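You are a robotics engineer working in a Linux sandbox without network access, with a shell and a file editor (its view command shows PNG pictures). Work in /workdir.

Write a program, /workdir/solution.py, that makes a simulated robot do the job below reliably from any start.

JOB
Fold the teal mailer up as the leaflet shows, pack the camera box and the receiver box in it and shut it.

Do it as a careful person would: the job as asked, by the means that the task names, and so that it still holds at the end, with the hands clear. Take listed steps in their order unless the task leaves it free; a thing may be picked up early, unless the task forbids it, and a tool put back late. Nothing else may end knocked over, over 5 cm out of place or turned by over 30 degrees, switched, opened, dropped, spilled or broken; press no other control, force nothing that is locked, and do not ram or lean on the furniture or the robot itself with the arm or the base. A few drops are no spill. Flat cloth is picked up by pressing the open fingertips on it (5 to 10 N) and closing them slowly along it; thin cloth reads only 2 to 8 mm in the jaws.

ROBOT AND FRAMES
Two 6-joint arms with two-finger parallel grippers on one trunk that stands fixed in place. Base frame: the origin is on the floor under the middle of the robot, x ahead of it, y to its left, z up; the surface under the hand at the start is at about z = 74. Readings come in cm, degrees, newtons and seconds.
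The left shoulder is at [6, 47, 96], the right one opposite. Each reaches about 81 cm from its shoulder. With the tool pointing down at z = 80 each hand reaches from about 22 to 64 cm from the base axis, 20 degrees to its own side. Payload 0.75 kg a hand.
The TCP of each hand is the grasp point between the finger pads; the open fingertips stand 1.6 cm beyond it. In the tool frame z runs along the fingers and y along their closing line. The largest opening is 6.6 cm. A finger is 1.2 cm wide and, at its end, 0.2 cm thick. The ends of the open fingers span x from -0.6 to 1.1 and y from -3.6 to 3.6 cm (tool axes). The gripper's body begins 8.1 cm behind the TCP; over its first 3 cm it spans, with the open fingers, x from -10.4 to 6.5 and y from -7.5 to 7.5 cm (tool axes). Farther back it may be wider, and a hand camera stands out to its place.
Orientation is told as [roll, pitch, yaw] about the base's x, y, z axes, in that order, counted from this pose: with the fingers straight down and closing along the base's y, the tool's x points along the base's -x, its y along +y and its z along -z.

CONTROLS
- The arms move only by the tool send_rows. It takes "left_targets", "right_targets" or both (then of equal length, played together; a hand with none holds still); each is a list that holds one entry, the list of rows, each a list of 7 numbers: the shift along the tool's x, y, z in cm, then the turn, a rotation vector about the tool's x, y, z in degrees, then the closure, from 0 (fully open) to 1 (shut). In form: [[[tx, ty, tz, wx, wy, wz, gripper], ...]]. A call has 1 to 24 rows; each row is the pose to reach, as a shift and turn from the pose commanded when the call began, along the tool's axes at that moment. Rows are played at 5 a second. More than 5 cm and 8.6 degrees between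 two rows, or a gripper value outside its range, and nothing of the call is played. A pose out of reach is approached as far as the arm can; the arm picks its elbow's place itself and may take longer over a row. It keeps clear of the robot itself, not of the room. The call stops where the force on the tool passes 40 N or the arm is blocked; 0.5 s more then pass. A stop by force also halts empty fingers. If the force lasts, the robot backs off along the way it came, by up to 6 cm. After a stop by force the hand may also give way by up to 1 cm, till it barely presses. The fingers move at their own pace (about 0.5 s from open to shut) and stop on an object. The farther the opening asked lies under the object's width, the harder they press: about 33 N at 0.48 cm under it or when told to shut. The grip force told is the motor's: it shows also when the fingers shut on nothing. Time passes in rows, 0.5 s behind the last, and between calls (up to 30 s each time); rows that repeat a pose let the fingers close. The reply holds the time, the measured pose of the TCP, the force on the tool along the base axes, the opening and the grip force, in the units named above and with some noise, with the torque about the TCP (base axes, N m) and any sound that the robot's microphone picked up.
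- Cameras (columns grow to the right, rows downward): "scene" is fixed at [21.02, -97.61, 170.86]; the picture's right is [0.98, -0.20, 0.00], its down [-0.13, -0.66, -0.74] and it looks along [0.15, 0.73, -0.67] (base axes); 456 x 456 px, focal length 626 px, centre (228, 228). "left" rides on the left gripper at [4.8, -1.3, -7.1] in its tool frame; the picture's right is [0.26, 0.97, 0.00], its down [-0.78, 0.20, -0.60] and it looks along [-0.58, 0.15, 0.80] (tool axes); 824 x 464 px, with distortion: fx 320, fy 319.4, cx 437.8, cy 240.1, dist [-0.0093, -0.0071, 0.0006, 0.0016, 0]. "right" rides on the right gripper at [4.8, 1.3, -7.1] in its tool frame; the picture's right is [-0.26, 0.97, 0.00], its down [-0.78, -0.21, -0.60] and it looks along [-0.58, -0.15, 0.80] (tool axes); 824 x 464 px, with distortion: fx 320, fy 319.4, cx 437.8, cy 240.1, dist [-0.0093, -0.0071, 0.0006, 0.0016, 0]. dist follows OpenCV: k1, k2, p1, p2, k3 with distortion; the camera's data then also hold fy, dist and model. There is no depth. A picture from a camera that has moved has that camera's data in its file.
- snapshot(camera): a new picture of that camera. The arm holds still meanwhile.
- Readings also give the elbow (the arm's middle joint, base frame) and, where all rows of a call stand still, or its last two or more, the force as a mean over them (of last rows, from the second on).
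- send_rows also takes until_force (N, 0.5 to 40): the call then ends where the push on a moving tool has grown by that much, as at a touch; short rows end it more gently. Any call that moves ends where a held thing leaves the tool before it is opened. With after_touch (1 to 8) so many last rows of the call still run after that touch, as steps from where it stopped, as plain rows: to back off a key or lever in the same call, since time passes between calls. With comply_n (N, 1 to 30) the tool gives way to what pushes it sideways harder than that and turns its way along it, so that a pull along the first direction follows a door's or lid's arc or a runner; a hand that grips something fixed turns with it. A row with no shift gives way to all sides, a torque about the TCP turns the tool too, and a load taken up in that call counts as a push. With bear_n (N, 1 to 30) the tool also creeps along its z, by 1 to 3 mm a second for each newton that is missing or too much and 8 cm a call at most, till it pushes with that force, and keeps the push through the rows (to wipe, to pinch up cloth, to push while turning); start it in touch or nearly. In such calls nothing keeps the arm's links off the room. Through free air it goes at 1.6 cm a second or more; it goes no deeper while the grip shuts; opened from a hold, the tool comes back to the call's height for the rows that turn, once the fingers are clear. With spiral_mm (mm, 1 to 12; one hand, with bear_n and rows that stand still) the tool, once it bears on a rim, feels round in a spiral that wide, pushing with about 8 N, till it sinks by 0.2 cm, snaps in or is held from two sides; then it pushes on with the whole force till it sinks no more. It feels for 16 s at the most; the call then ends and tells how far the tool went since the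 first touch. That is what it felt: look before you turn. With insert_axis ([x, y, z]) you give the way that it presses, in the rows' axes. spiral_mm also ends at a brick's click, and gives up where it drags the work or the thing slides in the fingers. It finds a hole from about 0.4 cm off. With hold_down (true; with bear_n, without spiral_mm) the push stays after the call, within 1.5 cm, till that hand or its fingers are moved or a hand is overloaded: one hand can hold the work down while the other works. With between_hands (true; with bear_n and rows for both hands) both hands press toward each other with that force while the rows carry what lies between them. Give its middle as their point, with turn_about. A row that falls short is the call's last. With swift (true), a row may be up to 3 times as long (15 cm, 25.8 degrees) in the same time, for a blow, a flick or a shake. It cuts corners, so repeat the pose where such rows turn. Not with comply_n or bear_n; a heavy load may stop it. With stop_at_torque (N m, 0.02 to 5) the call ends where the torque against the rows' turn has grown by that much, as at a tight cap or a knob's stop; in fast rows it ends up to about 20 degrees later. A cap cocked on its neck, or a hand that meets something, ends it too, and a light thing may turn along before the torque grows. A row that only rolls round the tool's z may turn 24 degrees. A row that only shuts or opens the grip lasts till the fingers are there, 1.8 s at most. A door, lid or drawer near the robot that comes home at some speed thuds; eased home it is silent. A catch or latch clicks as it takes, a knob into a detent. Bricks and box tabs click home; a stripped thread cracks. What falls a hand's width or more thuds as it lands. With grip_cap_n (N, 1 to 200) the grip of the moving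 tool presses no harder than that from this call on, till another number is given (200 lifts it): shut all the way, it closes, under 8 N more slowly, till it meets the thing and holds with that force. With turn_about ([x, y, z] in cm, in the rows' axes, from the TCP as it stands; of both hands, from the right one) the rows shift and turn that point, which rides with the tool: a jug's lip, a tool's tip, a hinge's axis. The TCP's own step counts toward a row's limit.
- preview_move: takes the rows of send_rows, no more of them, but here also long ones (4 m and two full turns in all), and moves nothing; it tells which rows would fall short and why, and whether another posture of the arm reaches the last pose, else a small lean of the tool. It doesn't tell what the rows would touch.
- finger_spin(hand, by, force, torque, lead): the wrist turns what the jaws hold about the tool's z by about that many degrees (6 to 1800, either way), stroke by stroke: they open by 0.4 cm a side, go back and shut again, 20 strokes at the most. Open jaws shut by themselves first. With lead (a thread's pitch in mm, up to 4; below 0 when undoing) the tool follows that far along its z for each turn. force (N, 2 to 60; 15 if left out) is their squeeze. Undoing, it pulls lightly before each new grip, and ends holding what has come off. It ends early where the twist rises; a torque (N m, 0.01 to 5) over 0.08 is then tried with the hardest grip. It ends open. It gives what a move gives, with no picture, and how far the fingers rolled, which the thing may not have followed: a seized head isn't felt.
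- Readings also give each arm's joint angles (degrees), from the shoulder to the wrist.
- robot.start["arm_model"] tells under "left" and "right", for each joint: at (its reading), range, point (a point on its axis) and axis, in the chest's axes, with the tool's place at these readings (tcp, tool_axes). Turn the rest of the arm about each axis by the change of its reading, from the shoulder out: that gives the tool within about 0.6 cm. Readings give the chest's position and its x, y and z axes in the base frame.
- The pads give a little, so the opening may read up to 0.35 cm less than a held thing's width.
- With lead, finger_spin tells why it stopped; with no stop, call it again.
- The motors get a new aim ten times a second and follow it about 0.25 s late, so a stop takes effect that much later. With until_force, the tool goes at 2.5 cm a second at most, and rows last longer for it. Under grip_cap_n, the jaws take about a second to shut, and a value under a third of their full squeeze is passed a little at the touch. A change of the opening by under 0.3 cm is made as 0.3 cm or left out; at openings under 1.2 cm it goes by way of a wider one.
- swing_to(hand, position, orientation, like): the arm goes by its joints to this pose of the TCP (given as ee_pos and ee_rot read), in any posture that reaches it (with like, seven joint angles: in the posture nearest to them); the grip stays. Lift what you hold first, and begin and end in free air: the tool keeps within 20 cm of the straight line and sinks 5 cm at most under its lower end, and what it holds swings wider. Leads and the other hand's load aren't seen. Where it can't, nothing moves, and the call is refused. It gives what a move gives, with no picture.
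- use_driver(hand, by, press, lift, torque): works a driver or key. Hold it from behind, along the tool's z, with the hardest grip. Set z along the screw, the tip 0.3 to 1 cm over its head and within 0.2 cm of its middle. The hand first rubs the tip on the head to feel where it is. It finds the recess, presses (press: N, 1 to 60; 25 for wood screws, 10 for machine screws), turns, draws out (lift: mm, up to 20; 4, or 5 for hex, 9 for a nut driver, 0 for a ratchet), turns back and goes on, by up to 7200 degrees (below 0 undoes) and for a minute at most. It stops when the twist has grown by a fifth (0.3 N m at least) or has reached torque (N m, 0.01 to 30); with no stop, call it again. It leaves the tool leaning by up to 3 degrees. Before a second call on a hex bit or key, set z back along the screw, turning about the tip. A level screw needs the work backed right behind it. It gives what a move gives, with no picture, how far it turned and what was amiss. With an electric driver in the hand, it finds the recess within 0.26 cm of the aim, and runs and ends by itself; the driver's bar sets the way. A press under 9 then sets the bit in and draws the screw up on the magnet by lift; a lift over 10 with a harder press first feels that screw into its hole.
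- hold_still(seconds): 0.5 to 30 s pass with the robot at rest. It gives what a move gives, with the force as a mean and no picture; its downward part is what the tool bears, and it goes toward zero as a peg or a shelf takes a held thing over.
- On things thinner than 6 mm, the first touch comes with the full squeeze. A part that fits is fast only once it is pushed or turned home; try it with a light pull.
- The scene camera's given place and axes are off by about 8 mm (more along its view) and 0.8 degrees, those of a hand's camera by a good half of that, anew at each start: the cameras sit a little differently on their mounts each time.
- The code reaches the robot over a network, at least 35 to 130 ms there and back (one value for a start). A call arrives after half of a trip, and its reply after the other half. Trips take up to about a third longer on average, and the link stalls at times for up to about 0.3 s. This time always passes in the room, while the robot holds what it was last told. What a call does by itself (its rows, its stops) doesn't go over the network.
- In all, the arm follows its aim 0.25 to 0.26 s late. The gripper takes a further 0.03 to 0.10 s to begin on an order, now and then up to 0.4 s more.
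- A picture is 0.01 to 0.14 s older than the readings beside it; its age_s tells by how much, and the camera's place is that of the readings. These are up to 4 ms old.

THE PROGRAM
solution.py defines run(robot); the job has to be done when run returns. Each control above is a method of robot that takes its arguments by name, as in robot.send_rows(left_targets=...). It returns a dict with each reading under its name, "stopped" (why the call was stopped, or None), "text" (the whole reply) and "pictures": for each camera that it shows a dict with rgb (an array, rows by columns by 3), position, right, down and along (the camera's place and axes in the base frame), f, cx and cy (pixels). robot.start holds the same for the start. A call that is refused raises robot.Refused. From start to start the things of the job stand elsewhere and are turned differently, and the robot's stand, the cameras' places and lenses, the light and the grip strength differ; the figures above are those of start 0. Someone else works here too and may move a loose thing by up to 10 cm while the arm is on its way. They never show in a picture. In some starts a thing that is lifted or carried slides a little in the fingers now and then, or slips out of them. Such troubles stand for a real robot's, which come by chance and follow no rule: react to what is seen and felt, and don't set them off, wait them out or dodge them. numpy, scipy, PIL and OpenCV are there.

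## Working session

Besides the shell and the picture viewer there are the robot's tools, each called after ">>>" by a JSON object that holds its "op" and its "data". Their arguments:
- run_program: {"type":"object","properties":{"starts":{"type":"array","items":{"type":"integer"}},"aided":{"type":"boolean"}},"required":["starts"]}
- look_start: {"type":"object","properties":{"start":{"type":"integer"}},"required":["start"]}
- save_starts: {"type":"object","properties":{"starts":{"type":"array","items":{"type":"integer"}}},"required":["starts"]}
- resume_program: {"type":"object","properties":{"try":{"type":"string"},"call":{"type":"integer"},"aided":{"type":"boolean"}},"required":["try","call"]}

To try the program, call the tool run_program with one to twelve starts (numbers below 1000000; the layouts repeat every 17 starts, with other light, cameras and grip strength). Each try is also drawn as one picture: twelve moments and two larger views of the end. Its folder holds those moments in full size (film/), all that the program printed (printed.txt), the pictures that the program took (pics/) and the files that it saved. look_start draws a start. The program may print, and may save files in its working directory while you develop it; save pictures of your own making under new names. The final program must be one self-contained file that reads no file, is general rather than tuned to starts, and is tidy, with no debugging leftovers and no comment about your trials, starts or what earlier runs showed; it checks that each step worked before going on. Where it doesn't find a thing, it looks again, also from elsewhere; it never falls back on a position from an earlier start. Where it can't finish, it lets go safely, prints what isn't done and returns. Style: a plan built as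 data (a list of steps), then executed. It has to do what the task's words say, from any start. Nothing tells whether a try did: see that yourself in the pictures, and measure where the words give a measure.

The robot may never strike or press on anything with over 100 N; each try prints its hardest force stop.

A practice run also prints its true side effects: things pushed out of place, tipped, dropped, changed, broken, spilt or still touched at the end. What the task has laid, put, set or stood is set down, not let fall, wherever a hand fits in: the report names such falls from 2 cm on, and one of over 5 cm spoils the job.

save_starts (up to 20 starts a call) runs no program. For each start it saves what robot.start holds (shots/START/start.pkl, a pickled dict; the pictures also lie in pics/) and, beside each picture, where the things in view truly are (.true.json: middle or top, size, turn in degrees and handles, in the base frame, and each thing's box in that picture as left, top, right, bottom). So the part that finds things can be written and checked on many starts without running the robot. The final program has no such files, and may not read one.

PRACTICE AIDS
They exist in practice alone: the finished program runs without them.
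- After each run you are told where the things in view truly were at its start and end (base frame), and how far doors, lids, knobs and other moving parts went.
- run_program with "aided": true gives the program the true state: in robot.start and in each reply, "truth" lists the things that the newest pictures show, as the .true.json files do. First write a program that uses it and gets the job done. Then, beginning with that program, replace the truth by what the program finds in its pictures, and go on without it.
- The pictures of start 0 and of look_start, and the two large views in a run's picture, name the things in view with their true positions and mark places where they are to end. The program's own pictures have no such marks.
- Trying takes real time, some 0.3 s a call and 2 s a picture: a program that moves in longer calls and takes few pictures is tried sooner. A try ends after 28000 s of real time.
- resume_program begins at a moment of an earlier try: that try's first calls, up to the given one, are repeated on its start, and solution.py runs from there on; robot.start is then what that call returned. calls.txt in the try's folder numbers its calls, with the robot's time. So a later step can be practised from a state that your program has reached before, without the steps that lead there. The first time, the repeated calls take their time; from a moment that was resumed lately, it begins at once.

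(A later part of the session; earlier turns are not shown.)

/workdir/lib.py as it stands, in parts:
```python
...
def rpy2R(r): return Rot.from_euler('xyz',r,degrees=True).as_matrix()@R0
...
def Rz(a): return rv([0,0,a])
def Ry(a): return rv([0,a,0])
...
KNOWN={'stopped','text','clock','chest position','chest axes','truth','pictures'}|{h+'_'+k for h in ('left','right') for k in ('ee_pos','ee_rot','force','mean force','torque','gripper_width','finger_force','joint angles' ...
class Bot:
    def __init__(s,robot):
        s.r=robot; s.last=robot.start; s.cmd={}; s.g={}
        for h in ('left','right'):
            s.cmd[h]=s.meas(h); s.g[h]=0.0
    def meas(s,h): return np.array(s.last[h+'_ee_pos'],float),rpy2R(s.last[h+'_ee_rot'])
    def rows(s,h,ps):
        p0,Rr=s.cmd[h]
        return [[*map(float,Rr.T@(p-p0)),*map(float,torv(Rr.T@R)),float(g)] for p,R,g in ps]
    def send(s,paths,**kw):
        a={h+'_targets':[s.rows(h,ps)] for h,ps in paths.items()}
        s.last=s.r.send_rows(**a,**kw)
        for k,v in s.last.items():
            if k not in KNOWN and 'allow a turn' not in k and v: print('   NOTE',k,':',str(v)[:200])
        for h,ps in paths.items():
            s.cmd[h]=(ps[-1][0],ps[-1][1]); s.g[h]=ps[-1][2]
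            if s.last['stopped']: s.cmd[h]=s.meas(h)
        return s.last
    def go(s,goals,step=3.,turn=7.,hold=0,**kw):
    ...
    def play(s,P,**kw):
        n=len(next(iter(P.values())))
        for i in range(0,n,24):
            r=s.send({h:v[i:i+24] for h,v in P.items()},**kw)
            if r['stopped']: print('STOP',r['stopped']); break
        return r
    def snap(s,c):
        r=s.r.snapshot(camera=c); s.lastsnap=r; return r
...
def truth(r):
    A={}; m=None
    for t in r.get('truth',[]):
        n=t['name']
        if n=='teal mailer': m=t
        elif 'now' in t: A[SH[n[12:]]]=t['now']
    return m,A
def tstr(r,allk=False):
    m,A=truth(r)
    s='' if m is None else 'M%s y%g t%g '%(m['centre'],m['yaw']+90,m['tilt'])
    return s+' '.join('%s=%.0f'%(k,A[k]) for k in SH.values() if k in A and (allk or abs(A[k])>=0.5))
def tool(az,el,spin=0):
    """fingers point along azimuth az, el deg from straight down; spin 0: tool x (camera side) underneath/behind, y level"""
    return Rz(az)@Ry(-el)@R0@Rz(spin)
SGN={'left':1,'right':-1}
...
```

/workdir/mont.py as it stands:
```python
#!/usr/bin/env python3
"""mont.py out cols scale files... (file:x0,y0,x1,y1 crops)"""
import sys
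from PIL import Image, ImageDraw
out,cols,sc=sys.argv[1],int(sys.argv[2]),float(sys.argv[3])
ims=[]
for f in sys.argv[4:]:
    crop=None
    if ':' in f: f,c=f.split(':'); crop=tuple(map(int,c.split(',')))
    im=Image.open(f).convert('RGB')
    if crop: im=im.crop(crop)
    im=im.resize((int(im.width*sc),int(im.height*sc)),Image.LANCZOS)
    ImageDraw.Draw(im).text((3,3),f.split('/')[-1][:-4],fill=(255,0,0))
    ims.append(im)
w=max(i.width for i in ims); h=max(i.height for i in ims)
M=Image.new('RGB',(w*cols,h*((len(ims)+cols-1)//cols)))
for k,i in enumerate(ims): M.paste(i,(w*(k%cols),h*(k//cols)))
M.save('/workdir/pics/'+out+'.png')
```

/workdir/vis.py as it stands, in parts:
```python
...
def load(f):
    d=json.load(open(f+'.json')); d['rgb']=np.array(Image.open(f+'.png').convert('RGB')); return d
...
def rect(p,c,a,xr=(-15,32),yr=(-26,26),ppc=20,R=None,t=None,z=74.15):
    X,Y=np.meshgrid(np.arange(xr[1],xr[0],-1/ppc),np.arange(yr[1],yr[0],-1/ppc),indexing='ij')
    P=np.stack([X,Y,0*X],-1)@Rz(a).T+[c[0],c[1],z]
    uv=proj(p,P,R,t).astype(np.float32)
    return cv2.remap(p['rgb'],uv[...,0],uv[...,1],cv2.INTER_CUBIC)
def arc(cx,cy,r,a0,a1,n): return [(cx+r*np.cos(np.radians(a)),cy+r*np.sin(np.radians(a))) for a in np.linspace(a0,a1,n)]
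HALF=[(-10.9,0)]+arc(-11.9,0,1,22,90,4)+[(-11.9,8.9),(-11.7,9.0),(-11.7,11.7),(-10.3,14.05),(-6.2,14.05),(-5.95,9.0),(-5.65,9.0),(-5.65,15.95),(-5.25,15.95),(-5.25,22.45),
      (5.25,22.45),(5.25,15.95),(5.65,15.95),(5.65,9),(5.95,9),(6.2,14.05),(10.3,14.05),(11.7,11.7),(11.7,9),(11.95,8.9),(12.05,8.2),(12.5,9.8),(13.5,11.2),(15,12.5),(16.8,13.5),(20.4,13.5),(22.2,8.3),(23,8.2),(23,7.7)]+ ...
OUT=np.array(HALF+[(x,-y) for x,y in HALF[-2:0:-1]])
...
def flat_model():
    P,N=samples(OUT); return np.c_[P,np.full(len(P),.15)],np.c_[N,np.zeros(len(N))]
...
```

View /workdir/pics/m.png

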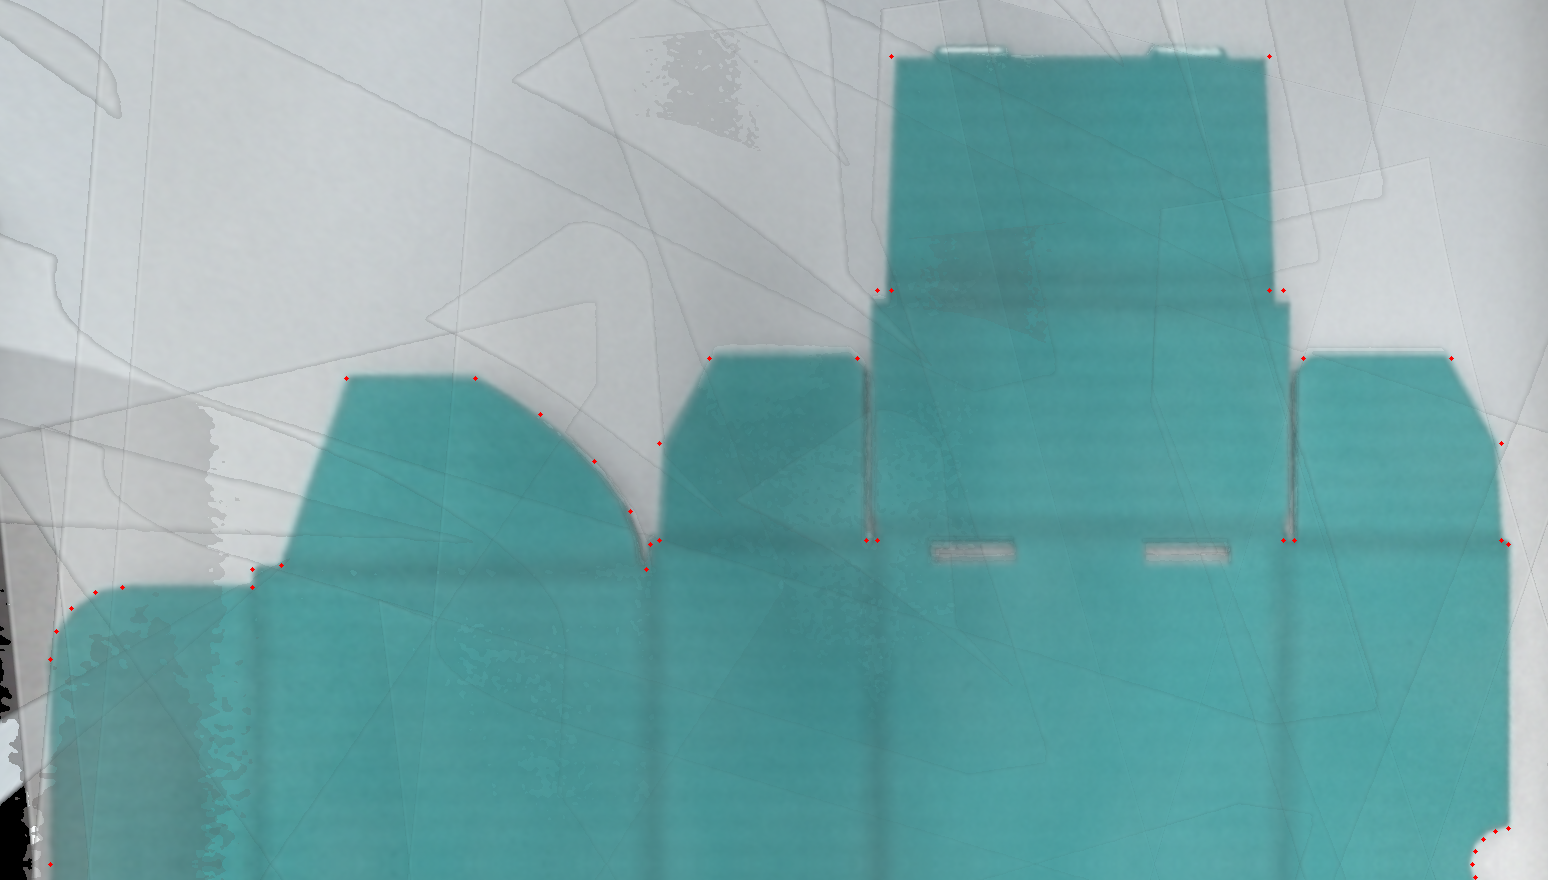

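```bash
cd /workdir; python3 - <<'E'
s=open('vis.py').read()
i=s.index('HALF=');j=s.index('OUT=')
s=s[:i]+"""HALF=[(-10.9,0)]+arc(-11.9,0,1,22,90,4)+[(-11.9,8.95),(-11.7,9.0),(-11.55,11.7),(-10.25,14.15),(-6.3,14.15),(-6.03,13.6),(-5.97,9.3),(-5.8,9.3),(-5.8,15.63),(-5.33,15.63),(-5.33,16.3),(-5.13,22.43),
      (5.13,22.43),(5.33,16.3),(5.33,15.63),(5.8,15.63),(5.8,9.3),(5.97,9.3),(6.03,13.6),(6.3,14.15),(10.25,14.15),(11.55,11.7),(11.7,9),(11.95,8.95),(12.1,8.2),(12.6,9.75),(13.55,11.15),(15.05,12.5),(16.8,13.55),(20.4,13.55),(22.15,8.25),(23,8.2),(23,7.7)]+arc(26.55,5.7,2,90,0,5)+[(28.55,0)]
"""+s[j:]
open('vis.py','w').write(s)
E
cat >> lib.py <<'E'
class Exp(Bot):
    def begin(s):
        s.go({'left':([22,38,105],rpy2R([0,0,-30])),'right':([22,-38,105],rpy2R([0,0,30]))})
        s.snap('scene'); s.last['truth']=s.lastsnap['truth']; s.frame()
    def frame(s):
        m,_=truth(s.last); s.c=np.array(m['centre']); s.c[2]=74; s.a=m['yaw']+90
    def W(s,p): return s.c+Rz(s.a)@np.array(p,float)
    def P(s,pt,R,tip=(0.2,0,1.6)): R=Rz(s.a)@R; return s.W(pt)-R@np.array(tip),R
    def tipm(s,h,tip=(0.2,0,1.6)):
        p,R=s.meas(h); return Rz(s.a).T@(p+R@np.array(tip)-s.c)
    def sh(s,h,tag='',tip=(0.2,0,1.6)):
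        p,R=s.meas(h)
        print(tag,h[0],'tip',s.tipm(h,tip),'e',Rz(s.a).T@(p-s.cmd[h][0]),'F',np.round(Rz(s.a).T@s.last[h+'_force']).astype(int),'w',s.last[h+'_gripper_width'],tstr(s.last))
E
cat > solution.py <<'E'
import sys,os
sys.path.insert(0,'/workdir')
from lib import *
def run(robot):
    b=Exp(robot); b.begin(); P=b.P
    print(tstr(b.last,True))
    Rr=tool(50,20,0)
    b.go({'right':(*P((0,-2,6),Rr),1)})
    b.go({'right':P((0,-2,-.5),Rr)},step=1,hold=2); b.sh('right')
    Rl=tool(-90,45,-90); tip=(0.2,3.3,1.6)
    b.go({'left':(*P((0,25,10),Rl,tip),0)}); print(b.last['left_joint angles'])
    for z in (1,0,-.5):
        b.go({'left':P((0,25,z),Rl,tip)},step=1,hold=2); b.sh('left',z,tip)
    for y in (23.5,22.5,21.5,20.5,19.5):
        b.go({'left':P((0,y,-.5),Rl,tip)},step=.3,hold=2); b.sh('left',y,tip)
    b.snap('left')
    for y,z in ((19.5,1),(19,2),(18,4),(16,6),(14,7)):
        b.go({'left':P((0,y,z),Rl,tip)},step=.3,hold=2); b.sh('left',(y,z),tip)
    b.snap('left')
    b.go({'left':P((0,24,7),Rl,tip)},step=1,hold=2); b.sh('left','away',tip)
E
```

```text
(no output)
```

>>> {"op": "run_program", "data": {"starts": [7], "aided": true}}

```text
start 7: the program ran to its end; ended at 42 s after 21 calls; force stops 0; side effects: parcel is still touched; picture: runs/006_start7/film.png
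truly, at the start (base frame, cm): teal mailer middle [34.8, -12.3, 74.1], turned -89.0 degrees; camera box middle [35.3, 23.6, 75.0], turned 42.0 degrees; teal mailer inside top [35.2, -12.3, 74.3], turned -89.0 degrees; receiver box middle [40.2, -41.2, 74.9], turned 33.0 degrees; teal mailer right back ear middle [43.7, -23.7, 74.1], turned to 0.0 degrees (shut 90.0, open 0.0); teal mailer right wall top middle [35.1, -28.3, 74.1], turned to 0.0 degrees (shut 90.0, open 0.0); teal mailer right inner wall middle [35.1, -31.8, 74.1], turned to 0.0 degrees (shut 90.0, open 0.0); teal mailer right outer wall middle [35.0, -24.8, 74.1], turned to 0.0 degrees (shut 90.0, open 0.0); teal mailer right lid wing middle [52.5, -22.6, 74.1], turned to 0.0 degrees (shut 90.0, open 0.0); teal mailer right front ear middle [26.4, -24.0, 74.1], turned to -0.0 degrees (shut 90.0, open 0.0); teal mailer back wall middle [43.7, -12.2, 74.1], turned to 0.0 degrees (shut 90.0, open 0.0); teal mailer lid middle [52.3, -12.1, 74.1], turned to 0.0 degrees (shut 90.0, open 0.0); teal mailer left front ear middle [26.0, -1.0, 74.1], turned to -0.0 degrees (shut 90.0, open 0.0); teal mailer left wall top middle [34.6, 3.6, 74.1], turned to 0.0 degrees (shut 90.0, open 0.0); teal mailer left inner wall middle [34.5, 7.1, 74.1], turned to 0.0 degrees (shut 90.0, open 0.0); teal mailer left outer wall middle [34.7, 0.2, 74.1], turned to -0.0 degrees (shut 90.0, open 0.0)
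truly, at the end (base frame, cm): teal mailer middle [35.8, -13.3, 74.1], turned -92.0 degrees; camera box middle [35.3, 23.6, 75.0], turned 42.0 degrees; teal mailer inside top [36.2, -13.3, 74.3], turned -92.0 degrees; receiver box middle [40.2, -41.2, 74.9], turned 33.0 degrees; teal mailer front wall middle [27.0, -13.0, 74.2], turned to 0.2 degrees (shut 90.0, open 0.0); teal mailer back wall middle [44.6, -13.6, 74.1], turned to 0.0 degrees (shut 90.0, open 0.0); teal mailer left inner wall middle [36.4, 5.8, 75.5], turned to 25.5 degrees (shut 90.0, open 0.0); teal mailer right outer wall middle [35.4, -25.8, 74.2], turned to 0.4 degrees (shut 90.0, open 0.0); teal mailer left wall top middle [36.3, 2.7, 74.2], turned to -0.2 degrees (shut 90.0, open 0.0); teal mailer right front ear middle [26.8, -24.5, 74.2], turned to 0.0 degrees (shut 90.0, open 0.0); teal mailer right back ear middle [44.1, -25.0, 74.2], turned to 0.1 degrees (shut 90.0, open 0.0); teal mailer left outer wall middle [36.2, -0.8, 74.2], turned to 0.0 degrees (shut 90.0, open 0.0); teal mailer right wall top middle [35.3, -29.3, 74.2], turned to -0.0 degrees (shut 90.0, open 0.0); teal mailer left front ear middle [27.5, -1.5, 74.2], turned to 0.0 degrees (shut 90.0, open 0.0); teal mailer left back ear middle [44.8, -2.1, 74.2], turned to 0.1 degrees (shut 90.0, open 0.0); teal mailer lid middle [53.2, -13.8, 74.2], turned to -0.0 degrees (shut 90.0, open 0.0)
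truly, parts that move: teal mailer right back ear turns from 90 (shut) to 0 (open) degrees: 0 at the start, 0 to 0.1 on the way, 0.1 at the end; teal mailer right wall top turns from 90 (shut) to 0 (open) degrees: 0 at the start, 0 to 0 on the way, -0 at the end; teal mailer right inner wall turns from 90 (shut) to 0 (open) degrees: 0 at the start, 0 to 0 on the way, -0 at the end; teal mailer right outer wall turns from 90 (shut) to 0 (open) degrees: 0 at the start, 0 to 0.5 on the way, 0.4 at the end; teal mailer right lid wing turns from 90 (shut) to 0 (open) degrees: 0 at the start, 0 to 0 on the way, 0 at the end; teal mailer right front ear turns from 90 (shut) to 0 (open) degrees: -0 at the start, -0 to -0 on the way, 0 at the end; teal mailer back wall turns from 90 (shut) to 0 (open) degrees: 0 at the start, 0 to 0 on the way, 0 at the end; teal mailer lid turns from 90 (shut) to 0 (open) degrees: 0 at the start, 0 to 0 on the way, -0 at the end
M[34.8, -12.3, 74.1] y1 t0 Ro=0 Rt=0 Ri=0 RFe=-0 RBe=0 F=-0
 r tip [ 0.51 -1.87  0.5 ] e [0.48 0.11 0.99] F [-6 -6 18] w 0.0 M[35.0, -12.1, 74.1] y1 t0 
[37.1, 16.3, 0.0, 118.9, 70.8, 36.4, -19.0]
1 l tip [ 0.   24.73  1.45] e [ 0.   -0.23  0.47] F [-1  1  4] w 6.59 M[35.1, -12.1, 74.1] y1 t0 
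0 l tip [-0.12 24.88  0.31] e [-0.11 -0.1   0.32] F [-2  2  4] w 6.59 M[35.1, -12.1, 74.1] y1 t0 
-0.5 l tip [-0.08 24.93 -0.  ] e [-0.06 -0.04  0.51] F [-5  6 10] w 6.55 M[35.1, -12.1, 74.1] y1 t0 
23.5 l tip [ 0.48 23.85 -0.03] e [0.52 0.39 0.49] F [-3  6  4] w 6.59 M[35.1, -12.1, 74.1] y1 t0 
22.5 l tip [ 0.6  22.89 -0.04] e [0.63 0.43 0.48] F [-3  8  8] w 6.59 M[35.1, -12.1, 74.1] y1 t0 
21.5 l tip [ 0.95 22.35 -0.05] e [1.   0.88 0.46] F [-6 15 11] w 6.59 M[35.1, -12.1, 74.1] y1 t0 
20.5 l tip [ 1.44 21.98 -0.09] e [1.51 1.5  0.42] F [-8 21 15] w 6.59 M[35.3, -12.5, 74.1] y0 t0 
19.5 l tip [ 2.01 21.34 -0.11] e [2.09 1.86 0.4 ] F [-8 22 16] w 6.59 M[35.6, -13.1, 74.1] y-1 t0 Ro=0
(19.5, 1) l tip [ 1.7 21.4 -0.1] e [ 1.77  1.84 -1.12] F [ 5  8 -5] w 6.59 M[35.6, -13.1, 74.1] y-1 t0 Ro=0
(19, 2) l tip [ 1.49 21.4   0.41] e [ 1.59  2.3  -1.63] F [ 2 12 -5] w 6.59 M[35.6, -13.1, 74.1] y-1 t0 Lo=0 Lt=2 Li=2 Ro=0
(18, 4) l tip [ 1.88 20.68  2.65] e [ 2.01  2.6  -1.38] F [-3 17  2] w 6.59 M[35.7, -13.2, 74.1] y-1 t0 Lt=11 Li=14 Ro=0
(16, 6) l tip [-0.27 15.94  5.69] e [-0.25 -0.06 -0.31] F [-1  1 -2] w 6.59 M[35.8, -13.3, 74.1] y-2 t0 Li=26
(14, 7) l tip [-0.05 14.16  7.17] e [-0.03  0.17  0.18] F [-4  4  1] w 6.59 M[35.8, -13.3, 74.1] y-2 t0 Li=26
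away l tip [-0.15 23.75  6.58] e [-0.12 -0.26 -0.42] F [ 5 -5 -4] w 6.59 M[35.8, -13.3, 74.1] y-2 t0 Li=26
```

```bash
cd /workdir; P=runs/006_start7/pics; ls $P | tr '\n' ' '; L=($(ls $P/*_left.png | tail -2)); S=($(ls $P/*_scene.png | tail -1)); ./mont.py m 3 0.8 ${S[0]} ${L[0]}:100,0,724,464 ${L[1]}:100,0,724,464; cat runs/006_start7/calls.txt | tr '\n' ' '
```

```text
000_left.json 000_left.png 000_right.json 000_right.png 000_scene.json 000_scene.png 002_scene.json 002_scene.png 018_left.json 018_left.png 026_left.json 026_left.png 1 3.0 s send_rows 2 3.1 s snapshot 3 6.1 s send_rows 4 8.5 s send_rows 5 11.5 s send_rows 6 14.3 s send_rows 7 15.6 s send_rows 8 16.8 s send_rows 9 19.0 s send_rows 10 20.8 s send_rows 11 22.6 s send_rows 12 24.4 s send_rows 13 26.2 s send_rows 14 26.3 s snapshot 15 28.3 s send_rows 16 30.1 s send_rows 17 32.8 s send_rows 18 35.8 s send_rows 19 38.4 s send_rows 20 38.5 s snapshot 21 41.7 s send_rows 
```

View /workdir/pics/m.png

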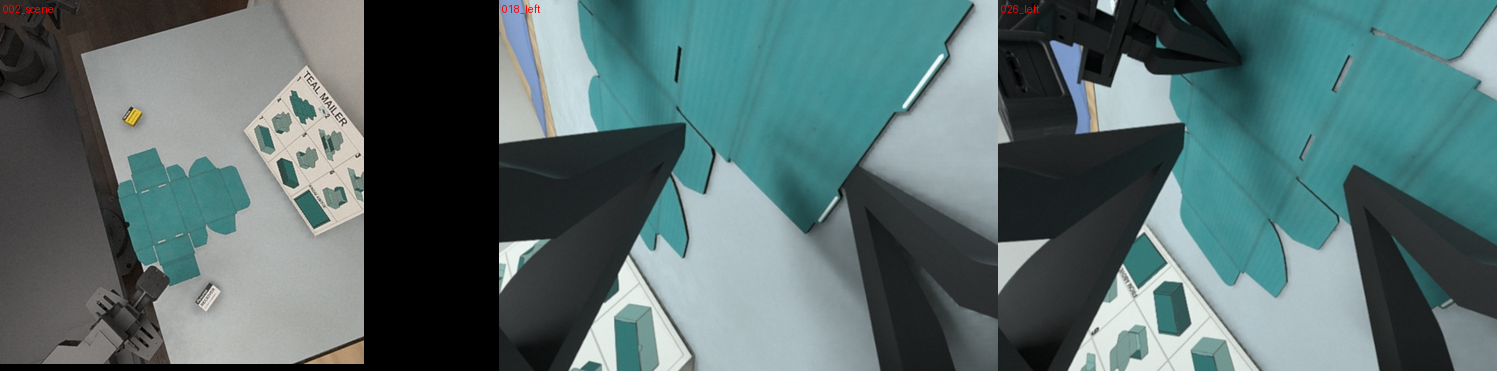

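```bash
cd /workdir
cat > solution.py <<'E'
import sys,os
sys.path.insert(0,'/workdir')
from lib import *
def run(robot):
    b=Exp(robot); b.begin(); P=b.P
    Rr=tool(90,40,0)
    b.go({'right':(*P((2,-5,6),Rr),1)})
    b.go({'right':P((2,-5,-.5),Rr)},step=1,hold=2); b.sh('right'); b.frame()
    Rb=tool(-90,15,0); Rl=Ry(-12)@Rb
    tip=(0.7,-3.3*np.sign(Rl[0,1]),1.6); Y=5
    b.go({'left':(*P((-13,Y,8),Rl,tip),0)}); print(b.last['left_joint angles'])
    b.go({'left':P((-13,Y,-.6),Rl,tip)},step=1,hold=2); b.sh('left','down',tip)
    b.snap('left')
    b.go({'left':P((-11,Y,-.5),Rl,tip)},step=.3,hold=2); b.sh('left','push',tip)
    for th,r in ((10,5.4),(20,5.4),(35,5.2),(50,5),(65,4.5),(80,4)):
        b.go({'left':P((-5.65-r*np.cos(np.radians(th)),Y,r*np.sin(np.radians(th))),Rl,tip)},step=.3); b.sh('left',th,tip)
    b.snap('left')
    def wall(th,g,r=2.5):
        R=Ry(th-90)@Rb; return (*P(np.array([-5.65,Y,0.1])+Ry(th-90)@[0,0,r],R),g)
    b.go({'right':P((2,-15,8),Rr)})
    b.go({'left':wall(75,0)},step=1); b.sh('left','free')
    cur=75
    for th in (90,100,110,120,130,100,70,50):
        b.go({'left':wall(cur,1)},hold=4); 
        b.go({'left':wall(th,1)},turn=3,hold=2); s=tstr(b.last)
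        b.go({'left':wall(th,0)},hold=4); cur=truth(b.last)[1].get('F',th)
        b.go({'left':wall(cur,0)},hold=1); print(th,s,'->',tstr(b.last)); cur=truth(b.last)[1].get('F',th)
    b.last=robot.hold_still(seconds=20); print(tstr(b.last))
E
```

```text
(no output)
```

>>> {"op": "run_program", "data": {"starts": [13], "aided": true}}

```text
start 13: the program ran to its end; ended at 165 s after 56 calls; force stops 0; side effects: none; picture: runs/007_start13/film.png
truly, at the start (base frame, cm): teal mailer middle [33.6, 6.8, 74.1], turned -89.0 degrees; camera box middle [37.5, 40.2, 75.0], turned 51.0 degrees; teal mailer inside top [34.0, 6.8, 74.3], turned -89.0 degrees; receiver box middle [38.2, -22.7, 74.9], turned 99.0 degrees; teal mailer left wall top middle [33.3, 22.8, 74.1], turned to 0.0 degrees (shut 90.0, open 0.0); teal mailer left inner wall middle [33.2, 26.2, 74.1], turned to 0.0 degrees (shut 90.0, open 0.0); teal mailer left outer wall middle [33.4, 19.3, 74.1], turned to -0.0 degrees (shut 90.0, open 0.0); teal mailer left back ear middle [42.1, 18.5, 74.1], turned to 0.0 degrees (shut 90.0, open 0.0); teal mailer right front ear middle [25.2, -4.8, 74.1], turned to -0.0 degrees (shut 90.0, open 0.0); teal mailer right outer wall middle [33.8, -5.7, 74.1], turned to -0.0 degrees (shut 90.0, open 0.0); teal mailer right wall top middle [33.9, -9.2, 74.1], turned to 0.0 degrees (shut 90.0, open 0.0); teal mailer left front ear middle [24.7, 18.2, 74.1], turned to -0.0 degrees (shut 90.0, open 0.0); teal mailer right inner wall middle [34.0, -12.6, 74.1], turned to 0.0 degrees (shut 90.0, open 0.0); teal mailer front wall middle [24.8, 6.7, 74.1], turned to 0.0 degrees (shut 90.0, open 0.0); teal mailer right back ear middle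 [42.5, -4.5, 74.1], turned to 0.0 degrees (shut 90.0, open 0.0); teal mailer left lid wing middle [50.9, 17.7, 74.1], turned to 0.0 degrees (shut 90.0, open 0.0)
truly, at the end (base frame, cm): teal mailer middle [33.7, 6.6, 74.2], turned -89.0 degrees; camera box middle [37.5, 40.2, 75.0], turned 51.0 degrees; teal mailer inside top [34.1, 6.6, 74.3], turned -89.0 degrees; receiver box middle [38.2, -22.7, 74.9], turned 99.0 degrees; teal mailer left front ear middle [24.8, 18.0, 74.2], turned to 0.0 degrees (shut 90.0, open 0.0); teal mailer right wall top middle [34.0, -9.3, 74.2], turned to -0.0 degrees (shut 90.0, open 0.0); teal mailer right outer wall middle [33.9, -5.9, 74.2], turned to 0.1 degrees (shut 90.0, open 0.0); teal mailer front wall middle [24.9, 6.5, 74.2], turned to 0.1 degrees (shut 90.0, open 0.0); teal mailer right inner wall middle [34.1, -12.8, 74.2], turned to -0.0 degrees (shut 90.0, open 0.0); teal mailer left outer wall middle [33.4, 19.1, 74.2], turned to 0.0 degrees (shut 90.0, open 0.0); teal mailer right back ear middle [42.6, -4.7, 74.2], turned to 0.0 degrees (shut 90.0, open 0.0); teal mailer left wall top middle [33.3, 22.6, 74.2], turned to -0.0 degrees (shut 90.0, open 0.0); teal mailer right front ear middle [25.2, -5.0, 74.2], turned to 0.0 degrees (shut 90.0, open 0.0); teal mailer left inner wall middle [33.2, 26.0, 74.2], turned to -0.0 degrees (shut 90.0, open 0.0); teal mailer left back ear middle [42.1, 18.3, 74.1], turned to -0.0 degrees (shut 90.0, open 0.0); teal mailer back wall middle [42.5, 6.8, 74.1], turned to 0.0 degrees (shut 90.0, open 0.0)
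truly, parts that move: teal mailer left wall top turns from 90 (shut) to 0 (open) degrees: 0 at the start, 0 to 0 on the way, -0 at the end; teal mailer left inner wall turns from 90 (shut) to 0 (open) degrees: 0 at the start, 0 to 0 on the way, -0 at the end; teal mailer left outer wall turns from 90 (shut) to 0 (open) degrees: -0 at the start, -0 to 0.1 on the way, 0 at the end; teal mailer left back ear turns from 90 (shut) to 0 (open) degrees: 0 at the start, 0 to 0.1 on the way, -0 at the end; teal mailer right front ear turns from 90 (shut) to 0 (open) degrees: -0 at the start, -0 to -0 on the way, 0 at the end; teal mailer right outer wall turns from 90 (shut) to 0 (open) degrees: -0 at the start, -0 to 0.2 on the way, 0.1 at the end; teal mailer right wall top turns from 90 (shut) to 0 (open) degrees: 0 at the start, 0 to 0 on the way, -0 at the end; teal mailer left front ear turns from 90 (shut) to 0 (open) degrees: -0 at the start, -0 to -0 on the way, 0 at the end
 r tip [ 2.3  -4.56  0.94] e [0.3  0.41 1.42] F [-6 -9 14] w 0.0 M[33.9, 7.4, 74.1] y1 t0 
[65.7, 10.6, 0.0, 124.2, -11.4, 27.4, -15.6]
   NOTE left hand out of reach, approached as far as the arm can : row 4 (row 4: the arm would meet the robot's body; short by 0.9 cm and 0.0 degrees)
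down l tip [-12.83   4.92   5.49] e [ 0.15 -0.07  6.11] F [ 1 -1  3] w 6.6 M[33.9, 7.4, 74.1] y1 t0 
push l tip [-11.11   5.19   5.35] e [-0.12  0.18  5.86] F [-2  4  1] w 6.6 M[33.9, 7.5, 74.1] y1 t0 
10 l tip [-11.13   5.51   5.86] e [-0.16  0.45  4.91] F [ 0  0 -4] w 6.6 M[33.9, 7.5, 74.1] y1 t0 
20 l tip [-11.06   5.42   6.87] e [-0.33  0.36  5.01] F [ 0  0 -5] w 6.6 M[34.0, 7.5, 74.1] y1 t0 
35 l tip [-10.18   5.53   7.86] e [-0.26  0.47  4.86] F [ 0 -2 -5] w 6.6 M[34.0, 7.5, 74.1] y1 t0 
50 l tip [-9.11  5.42  8.75] e [-0.24  0.36  4.9 ] F [-1 -1 -6] w 6.6 M[34.0, 7.5, 74.1] y1 t0 
65 l tip [-7.81  5.44  9.44] e [-0.26  0.4   5.36] F [-1  1 -2] w 6.6 M[34.0, 7.5, 74.1] y1 t0 
80 l tip [-6.49  5.26  9.81] e [-0.16  0.25  5.89] F [-3  4  0] w 6.6 M[34.0, 7.5, 74.1] y1 t0 
free l tip [-6.11  4.91  8.47] e [ 0.18 -0.09  5.95] F [ 2 -2  2] w 6.6 M[33.6, 6.6, 74.2] y1 t0 
   NOTE left hand out of reach, approached as far as the arm can : row 6 (row 6: the arm would meet the robot's body; short by 0.4 cm and 5.0 degrees)
90 M[33.6, 6.6, 74.2] y1 t0  -> M[33.6, 6.6, 74.2] y1 t0 
100 M[33.6, 6.6, 74.2] y1 t0  -> M[33.6, 6.6, 74.2] y1 t0 
110 M[33.6, 6.6, 74.2] y1 t0  -> M[33.6, 6.6, 74.2] y1 t0 
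   NOTE left hand out of reach, approached as far as the arm can : row 18 (row 18: joint 2 at its end (1 is at the shoulder); short by 0.3 cm and 1.0 degrees)
120 M[33.7, 6.6, 74.2] y1 t0  -> M[33.7, 6.6, 74.2] y1 t0 
   NOTE left hand out of reach, approached as far as the arm can : row 18 (row 18: joint 2 at its end (1 is at the shoulder); short by 0.5 cm and 4.0 degrees)
   NOTE left hand out of reach, approached as far as the arm can : row 17 (row 17: the arm would meet the robot's body; short by 0.2 cm and 3.0 degrees)
130 M[33.7, 6.6, 74.2] y1 t0  -> M[33.7, 6.6, 74.1] y1 t0 
100 M[33.7, 6.6, 74.1] y1 t0  -> M[33.7, 6.6, 74.2] y1 t0 
70 M[33.7, 6.6, 74.2] y1 t0  -> M[33.7, 6.6, 74.2] y1 t0 
50 M[33.7, 6.6, 74.2] y1 t0  -> M[33.7, 6.6, 74.2] y1 t0 
M[33.7, 6.6, 74.2] y1 t0
```

```bash
cd /workdir; python3 -c "
from vis import *
import json
P,N=flat_model()
ims=[]
for s in range(17):
    p=load(f'shots/{s}/pics/000_scene')
    im=rect(p,(0,0),0,xr=(5,90),yr=(-55,55),ppc=3.6,z=74)
    f=lambda x,y:(int((55-y)*3.6),int((90-x)*3.6))
    pts=np.array([f(x+37,y) for x,y in OUT]); cv2.polylines(im,[pts],True,(255,0,0),1)
    for x in (20,): cv2.line(im,f(x,55),f(x,-55),(255,255,0),1)
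    cv2.putText(im,str(s),(5,20),0,.6,(255,0,0),2); ims.append(im)
ims+=[0*im]*3
Image.fromarray(np.vstack([np.hstack(ims[i:i+4]) for i in range(0,20,4)])).save('pics/m.png')
"
cat > solution.py <<'E'
import sys,os
sys.path.insert(0,'/workdir')
from lib import *
def run(robot):
    b=Exp(robot)
    b.go({'left':([30,25,100],tool(0,0),1),'right':([30,-38,105],rpy2R([0,0,30]))},hold=3)
    def pv(tag,h,ps):
        r=robot.preview_move(**{h+'_targets':[b.rows(h,ps)]}); print(tag,r['text'][:230])
    T=np.array([.2,0,1.6])
    def tp(p,R,g=1): return (np.array(p,float)-R@T,R,g)
    R=tool(0,0)
    pv('down at x10','left',[tp([10,15,98],R),tp([10,15,70],R)])
    pv('down at x14','left',[tp([14,15,98],R),tp([14,15,70],R)])
    for nm,R in (('az0',tool(0,0)),('az-90',tool(-90,0)),('az-90 lean12',Ry(-12)@tool(-90,15)),('az-180',tool(-179,0))):
        for z in (74,):
            pv('in to x0 '+nm,'left',[tp([35,10,90],R),tp([35,10,z],R),tp([0,10,z],R)])
    b.go({'right':(*tp([37,-10,80],tool(90,0))[:2],1)},hold=1)
    for nm,R in (('mount facing',tool(-90,0)),('az0',tool(0,0))):
        pv('toward other hand '+nm,'left',[tp([37,25,80],R),tp([37,-10,80],R)])
    b.go({'right':(*tp([37,-10,80],tool(0,0))[:2],1)},hold=1)
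    pv('rails facing','left',[tp([37,25,80],R),tp([37,-10,80],R)])
    b.go({'right':(*tp([37,-5,80],tool(90,50))[:2],1)},hold=1)
    pv('tips facing','left',[tp([37,20,80],tool(-90,50)),tp([37,-5,80],tool(-90,50))])
E
```

```text
(no output)
```

>>> {"op": "run_program", "data": {"starts": [13], "aided": true}}

```text
start 13: the program ran to its end; ended at 15 s after 14 calls; force stops 0; side effects: none; picture: runs/008_start13/film.png
truly, at the start (base frame, cm): teal mailer middle [33.6, 6.8, 74.1], turned -89.0 degrees; camera box middle [37.5, 40.2, 75.0], turned 51.0 degrees; teal mailer inside top [34.0, 6.8, 74.3], turned -89.0 degrees; receiver box middle [38.2, -22.7, 74.9], turned 99.0 degrees; teal mailer left wall top middle [33.3, 22.8, 74.1], turned to 0.0 degrees (shut 90.0, open 0.0); teal mailer left inner wall middle [33.2, 26.2, 74.1], turned to 0.0 degrees (shut 90.0, open 0.0); teal mailer left outer wall middle [33.4, 19.3, 74.1], turned to -0.0 degrees (shut 90.0, open 0.0); teal mailer left back ear middle [42.1, 18.5, 74.1], turned to 0.0 degrees (shut 90.0, open 0.0); teal mailer right front ear middle [25.2, -4.8, 74.1], turned to -0.0 degrees (shut 90.0, open 0.0); teal mailer right outer wall middle [33.8, -5.7, 74.1], turned to -0.0 degrees (shut 90.0, open 0.0); teal mailer right wall top middle [33.9, -9.2, 74.1], turned to 0.0 degrees (shut 90.0, open 0.0); teal mailer left front ear middle [24.7, 18.2, 74.1], turned to -0.0 degrees (shut 90.0, open 0.0); teal mailer right inner wall middle [34.0, -12.6, 74.1], turned to 0.0 degrees (shut 90.0, open 0.0); teal mailer front wall middle [24.8, 6.7, 74.1], turned to 0.0 degrees (shut 90.0, open 0.0); teal mailer right back ear middle [42.5, -4.5, 74.1], turned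 to 0.0 degrees (shut 90.0, open 0.0); teal mailer left lid wing middle [50.9, 17.7, 74.1], turned to 0.0 degrees (shut 90.0, open 0.0)
truly, at the end (base frame, cm): teal mailer middle [33.6, 6.8, 74.1], turned -89.0 degrees; camera box middle [37.5, 40.2, 75.0], turned 51.0 degrees; teal mailer inside top [34.0, 6.8, 74.3], turned -89.0 degrees; receiver box middle [38.2, -22.7, 74.9], turned 99.0 degrees; teal mailer right outer wall middle [33.8, -5.7, 74.1], turned to -0.0 degrees (shut 90.0, open 0.0); teal mailer right wall top middle [33.9, -9.2, 74.1], turned to 0.0 degrees (shut 90.0, open 0.0); teal mailer right back ear middle [42.5, -4.5, 74.1], turned to 0.0 degrees (shut 90.0, open 0.0); teal mailer right inner wall middle [34.0, -12.6, 74.1], turned to 0.0 degrees (shut 90.0, open 0.0); teal mailer right front ear middle [25.2, -4.8, 74.1], turned to -0.0 degrees (shut 90.0, open 0.0); teal mailer back wall middle [42.4, 7.0, 74.1], turned to -0.0 degrees (shut 90.0, open 0.0); teal mailer right lid wing middle [51.3, -3.4, 74.1], turned to 0.0 degrees (shut 90.0, open 0.0); teal mailer front wall middle [24.8, 6.7, 74.1], turned to 0.0 degrees (shut 90.0, open 0.0); teal mailer lid middle [51.0, 7.2, 74.1], turned to -0.0 degrees (shut 90.0, open 0.0); teal mailer left inner wall middle [33.2, 26.2, 74.1], turned to 0.0 degrees (shut 90.0, open 0.0); teal mailer left wall top middle [33.3, 22.8, 74.1], turned to 0.0 degrees (shut 90.0, open 0.0); teal mailer left back ear middle [42.1, 18.5, 74.1], turned to 0.0 degrees (shut 90.0, open 0.0)
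truly, parts that move: teal mailer left wall top turns from 90 (shut) to 0 (open) degrees: 0 at the start, 0 to 0 on the way, 0 at the end; teal mailer left inner wall turns from 90 (shut) to 0 (open) degrees: 0 at the start, 0 to 0 on the way, 0 at the end; teal mailer left outer wall turns from 90 (shut) to 0 (open) degrees: -0 at the start, -0 to -0 on the way, -0 at the end; teal mailer left back ear turns from 90 (shut) to 0 (open) degrees: 0 at the start, 0 to 0 on the way, 0 at the end; teal mailer right front ear turns from 90 (shut) to 0 (open) degrees: -0 at the start, -0 to -0 on the way, -0 at the end; teal mailer right outer wall turns from 90 (shut) to 0 (open) degrees: -0 at the start, -0 to -0 on the way, -0 at the end; teal mailer right wall top turns from 90 (shut) to 0 (open) degrees: 0 at the start, 0 to 0 on the way, 0 at the end; teal mailer left front ear turns from 90 (shut) to 0 (open) degrees: -0 at the start, -0 to -0 on the way, -0 at the end
down at x10 left hand would fall short: row 2 (row 2: the arm would meet the robot's body; short by 13.5 cm and 0.0 degrees; no clear posture reaches the last pose from here)
down at x14 left hand would fall short: row 2 (row 2: the arm would meet the robot's body; short by 13.3 cm and 0.0 degrees; no clear posture reaches the last pose from here)
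in to x0 az0 left hand would fall short: row 3 (row 3: the arm would meet the robot's body; short by 23.0 cm and 0.0 degrees; no clear posture reaches the last pose from here)
in to x0 az-90 left hand would fall short: row 3 (row 3: the arm would meet the robot's body; short by 20.4 cm and 0.0 degrees; no clear posture reaches the last pose from here)
in to x0 az-90 lean12 left hand would fall short: row 3 (row 3: the arm would meet the robot's body; short by 27.3 cm and 0.0 degrees; no clear posture reaches the last pose from here)
in to x0 az-180 left hand would fall short: row 3 (row 3: the arm would meet the robot's body; short by 20.5 cm and 0.0 degrees; no clear posture reaches the last pose from here)
toward other hand mount facing left hand would fall short: row 2 (row 2: the arm would meet the other arm; short by 13.6 cm and 0.0 degrees; no clear posture reaches the last pose from here; it does with the tool turned by [-21.0, -21.0, 0.0] degrees about the 
toward other hand az0 left hand would fall short: row 2 (row 2: the arm would meet the other arm; short by 13.5 cm and 0.0 degrees; no clear posture reaches the last pose from here)
rails facing left hand would fall short: row 2 (row 2: the arm would meet the other arm; short by 8.8 cm and 0.0 degrees; no clear posture reaches the last pose from here)
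tips facing every row is in reach
```

View /workdir/pics/m.png

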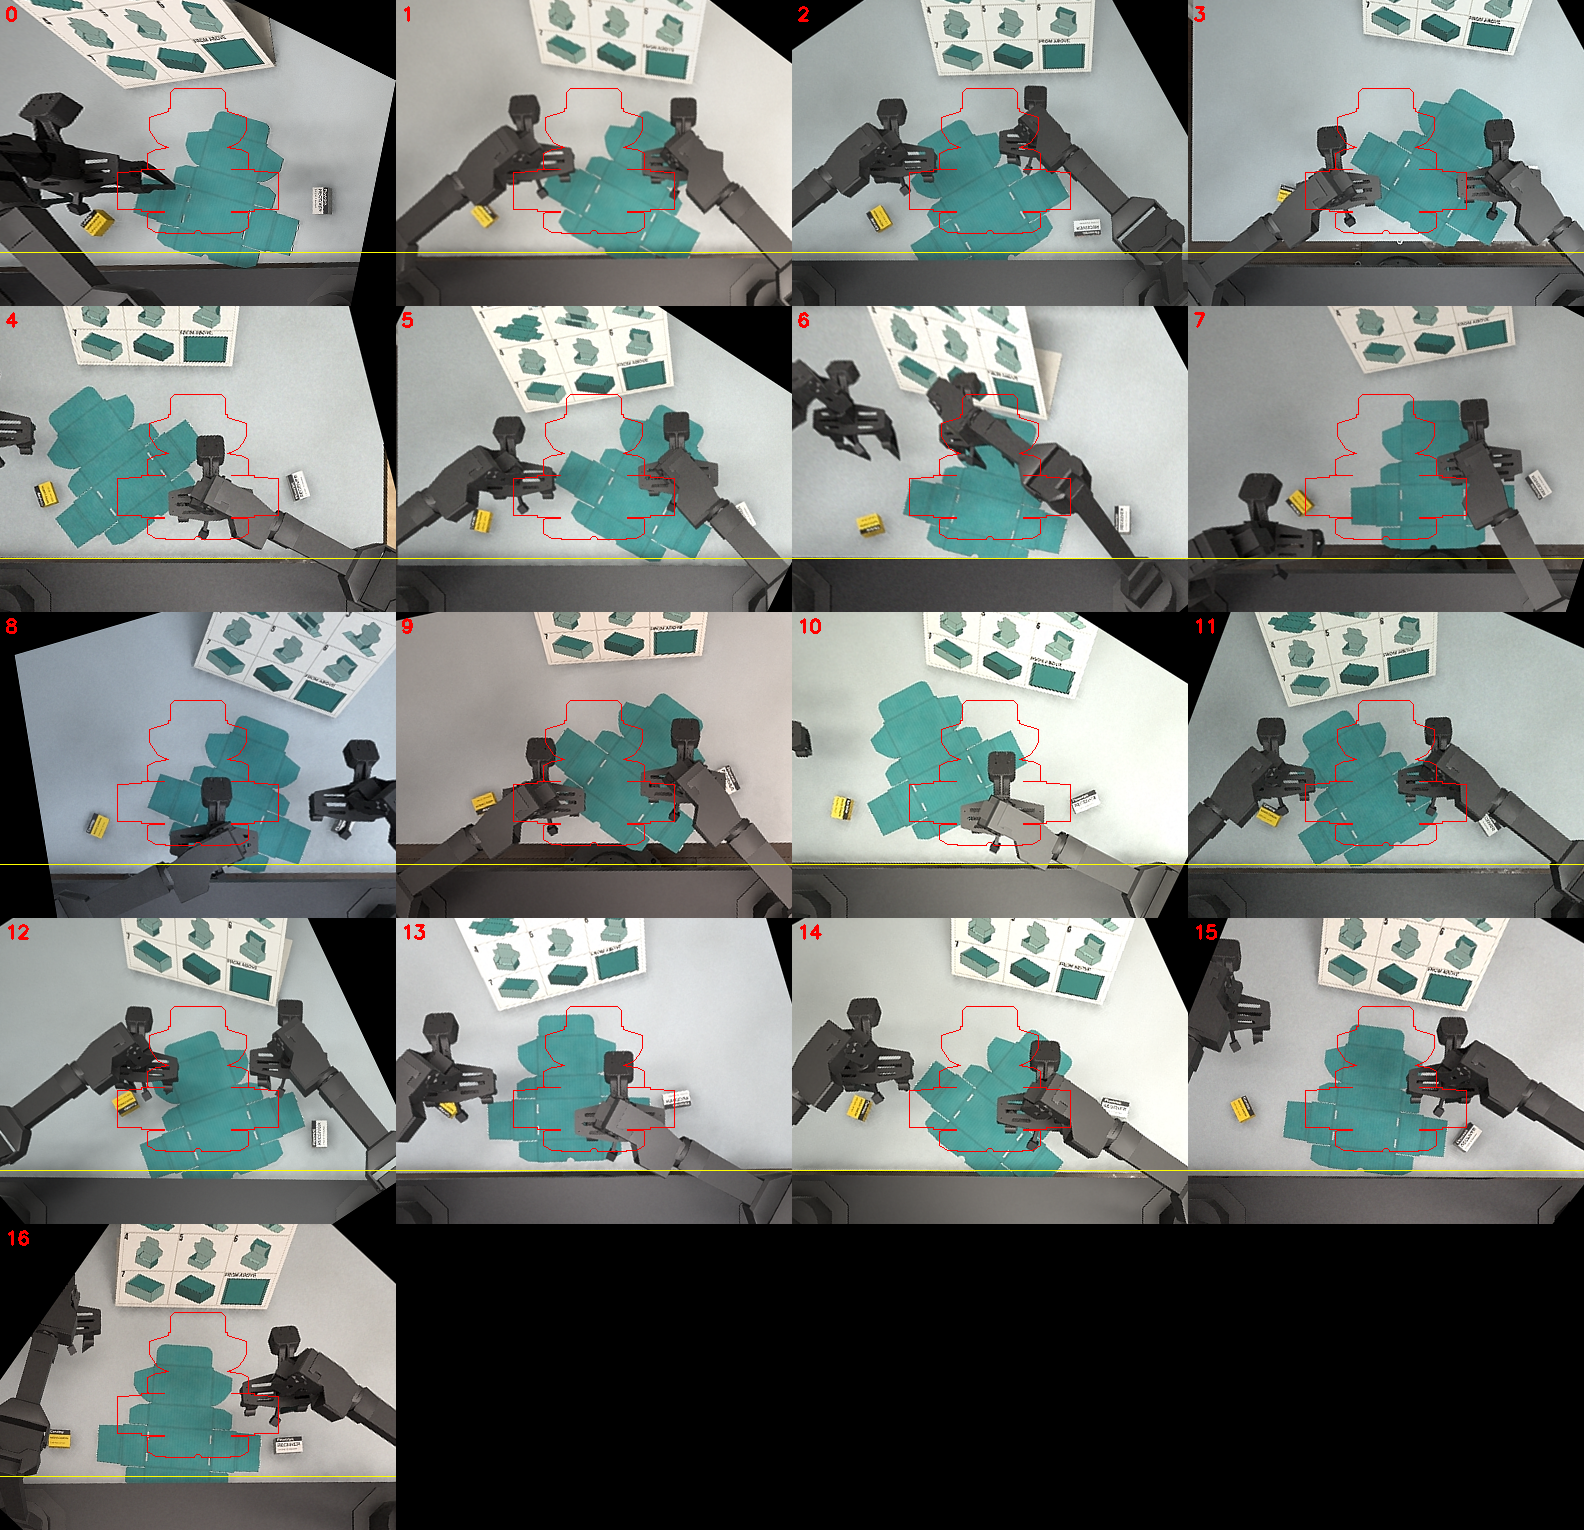

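```bash
cd /workdir
python3 - <<'E'
s=open('lib.py').read()
s=s.replace("""if k not in KNOWN and 'allow a turn' not in k and v: print('   NOTE',k,':',str(v)[:200])""",
"""if k not in KNOWN and 'allow a turn' not in k and v:
                print('   NOTE',k,':',str(v)[:200])
                if 'out of reach' in k: raise Short(k)""")
s=s.replace("class Bot:","class Short(Exception): pass\nclass Bot:")
s+='''
    def drag(s,x,y,a=0,Y=13,X=0,depth=.3):
        s.frame(); T={'left':tool(-70,30),'right':tool(70,30)}
        s.go({h:(*s.P((X,Y*SGN[h],6),T[h]),1) for h in SGN})
        s.go({h:s.P((X,Y*SGN[h],-depth),T[h]) for h in SGN},step=1,hold=1)
        c0,a0=s.c.copy(),s.a; n=int(max(np.hypot(x-c0[0],y-c0[1])/.7,abs(a-a0)/2.5))+2; P={h:[] for h in SGN}
        for k in range(1,n+1):
            s.c=c0+(np.array([x,y,74])-c0)*k/n; s.a=a0+(a-a0)*k/n
            for h in SGN: P[h].append((*s.P((X,Y*SGN[h],-depth),T[h]),1))
        s.play(P)
        for h in SGN: s.sh(h,'dragged')
        s.go({h:s.P((X,Y*SGN[h],8),T[h]) for h in SGN},step=1.5); s.frame(); print('after drag',tstr(s.last))
'''
open('lib.py','w').write(s)
s=open('solution.py').read()
E
cat > solution.py <<'E'
import sys,os
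sys.path.insert(0,'/workdir')
from lib import *
def run(robot):
    b=Exp(robot); b.begin(); P=b.P
    b.drag(38,4)
    Rr=tool(90,40,0)
    b.go({'right':(*P((2,-5,6),Rr),1)})
    b.go({'right':P((2,-5,-.2),Rr)},step=1,hold=2); b.sh('right'); b.frame()
    Rb=tool(-90,10,0); Rl=Ry(-12)@Rb
    tip=(0.7,-3.3*np.sign(Rl[0,1]),1.6); Y=6
    b.go({'left':(*P((-13,Y,8),Rl,tip),0)}); print(b.last['left_joint angles'])
    b.go({'left':P((-13,Y,-.6),Rl,tip)},step=1,hold=2); b.sh('left','down',tip)
    b.snap('left')
    b.go({'left':P((-11,Y,-.5),Rl,tip)},step=.3,hold=2); b.sh('left','push',tip)
    for th,r in ((10,5.4),(20,5.4),(35,5.2),(50,5),(65,4.5),(80,4)):
        b.go({'left':P((-5.65-r*np.cos(np.radians(th)),Y,r*np.sin(np.radians(th))),Rl,tip)},step=.3); b.sh('left',th,tip)
    b.snap('left')
    if truth(b.last)[1].get('F',0)<40: return
    def wall(th,g,r=2.5):
        R=Ry(th-90)@Rb; return (*P(np.array([-5.65,Y,0.1])+Ry(th-90)@[0,0,r],R),g)
    b.go({'right':P((2,-15,8),Rr)})
    b.go({'left':wall(80,0)},step=1); b.sh('left','free')
    cur=80
    for th in (90,100,110,120,100,80):
        b.go({'left':wall(cur,1)},hold=4); 
        b.go({'left':wall(th,1)},turn=3,hold=2); s=tstr(b.last)
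        b.go({'left':wall(th,0)},hold=4); cur=max(80,truth(b.last)[1].get('F',th))
        b.go({'left':wall(cur,0)},hold=1); print(th,s,'->',tstr(b.last)); cur=max(80,truth(b.last)[1].get('F',th))
    b.last=robot.hold_still(seconds=20); print(tstr(b.last))
E
```

```text
(no output)
```

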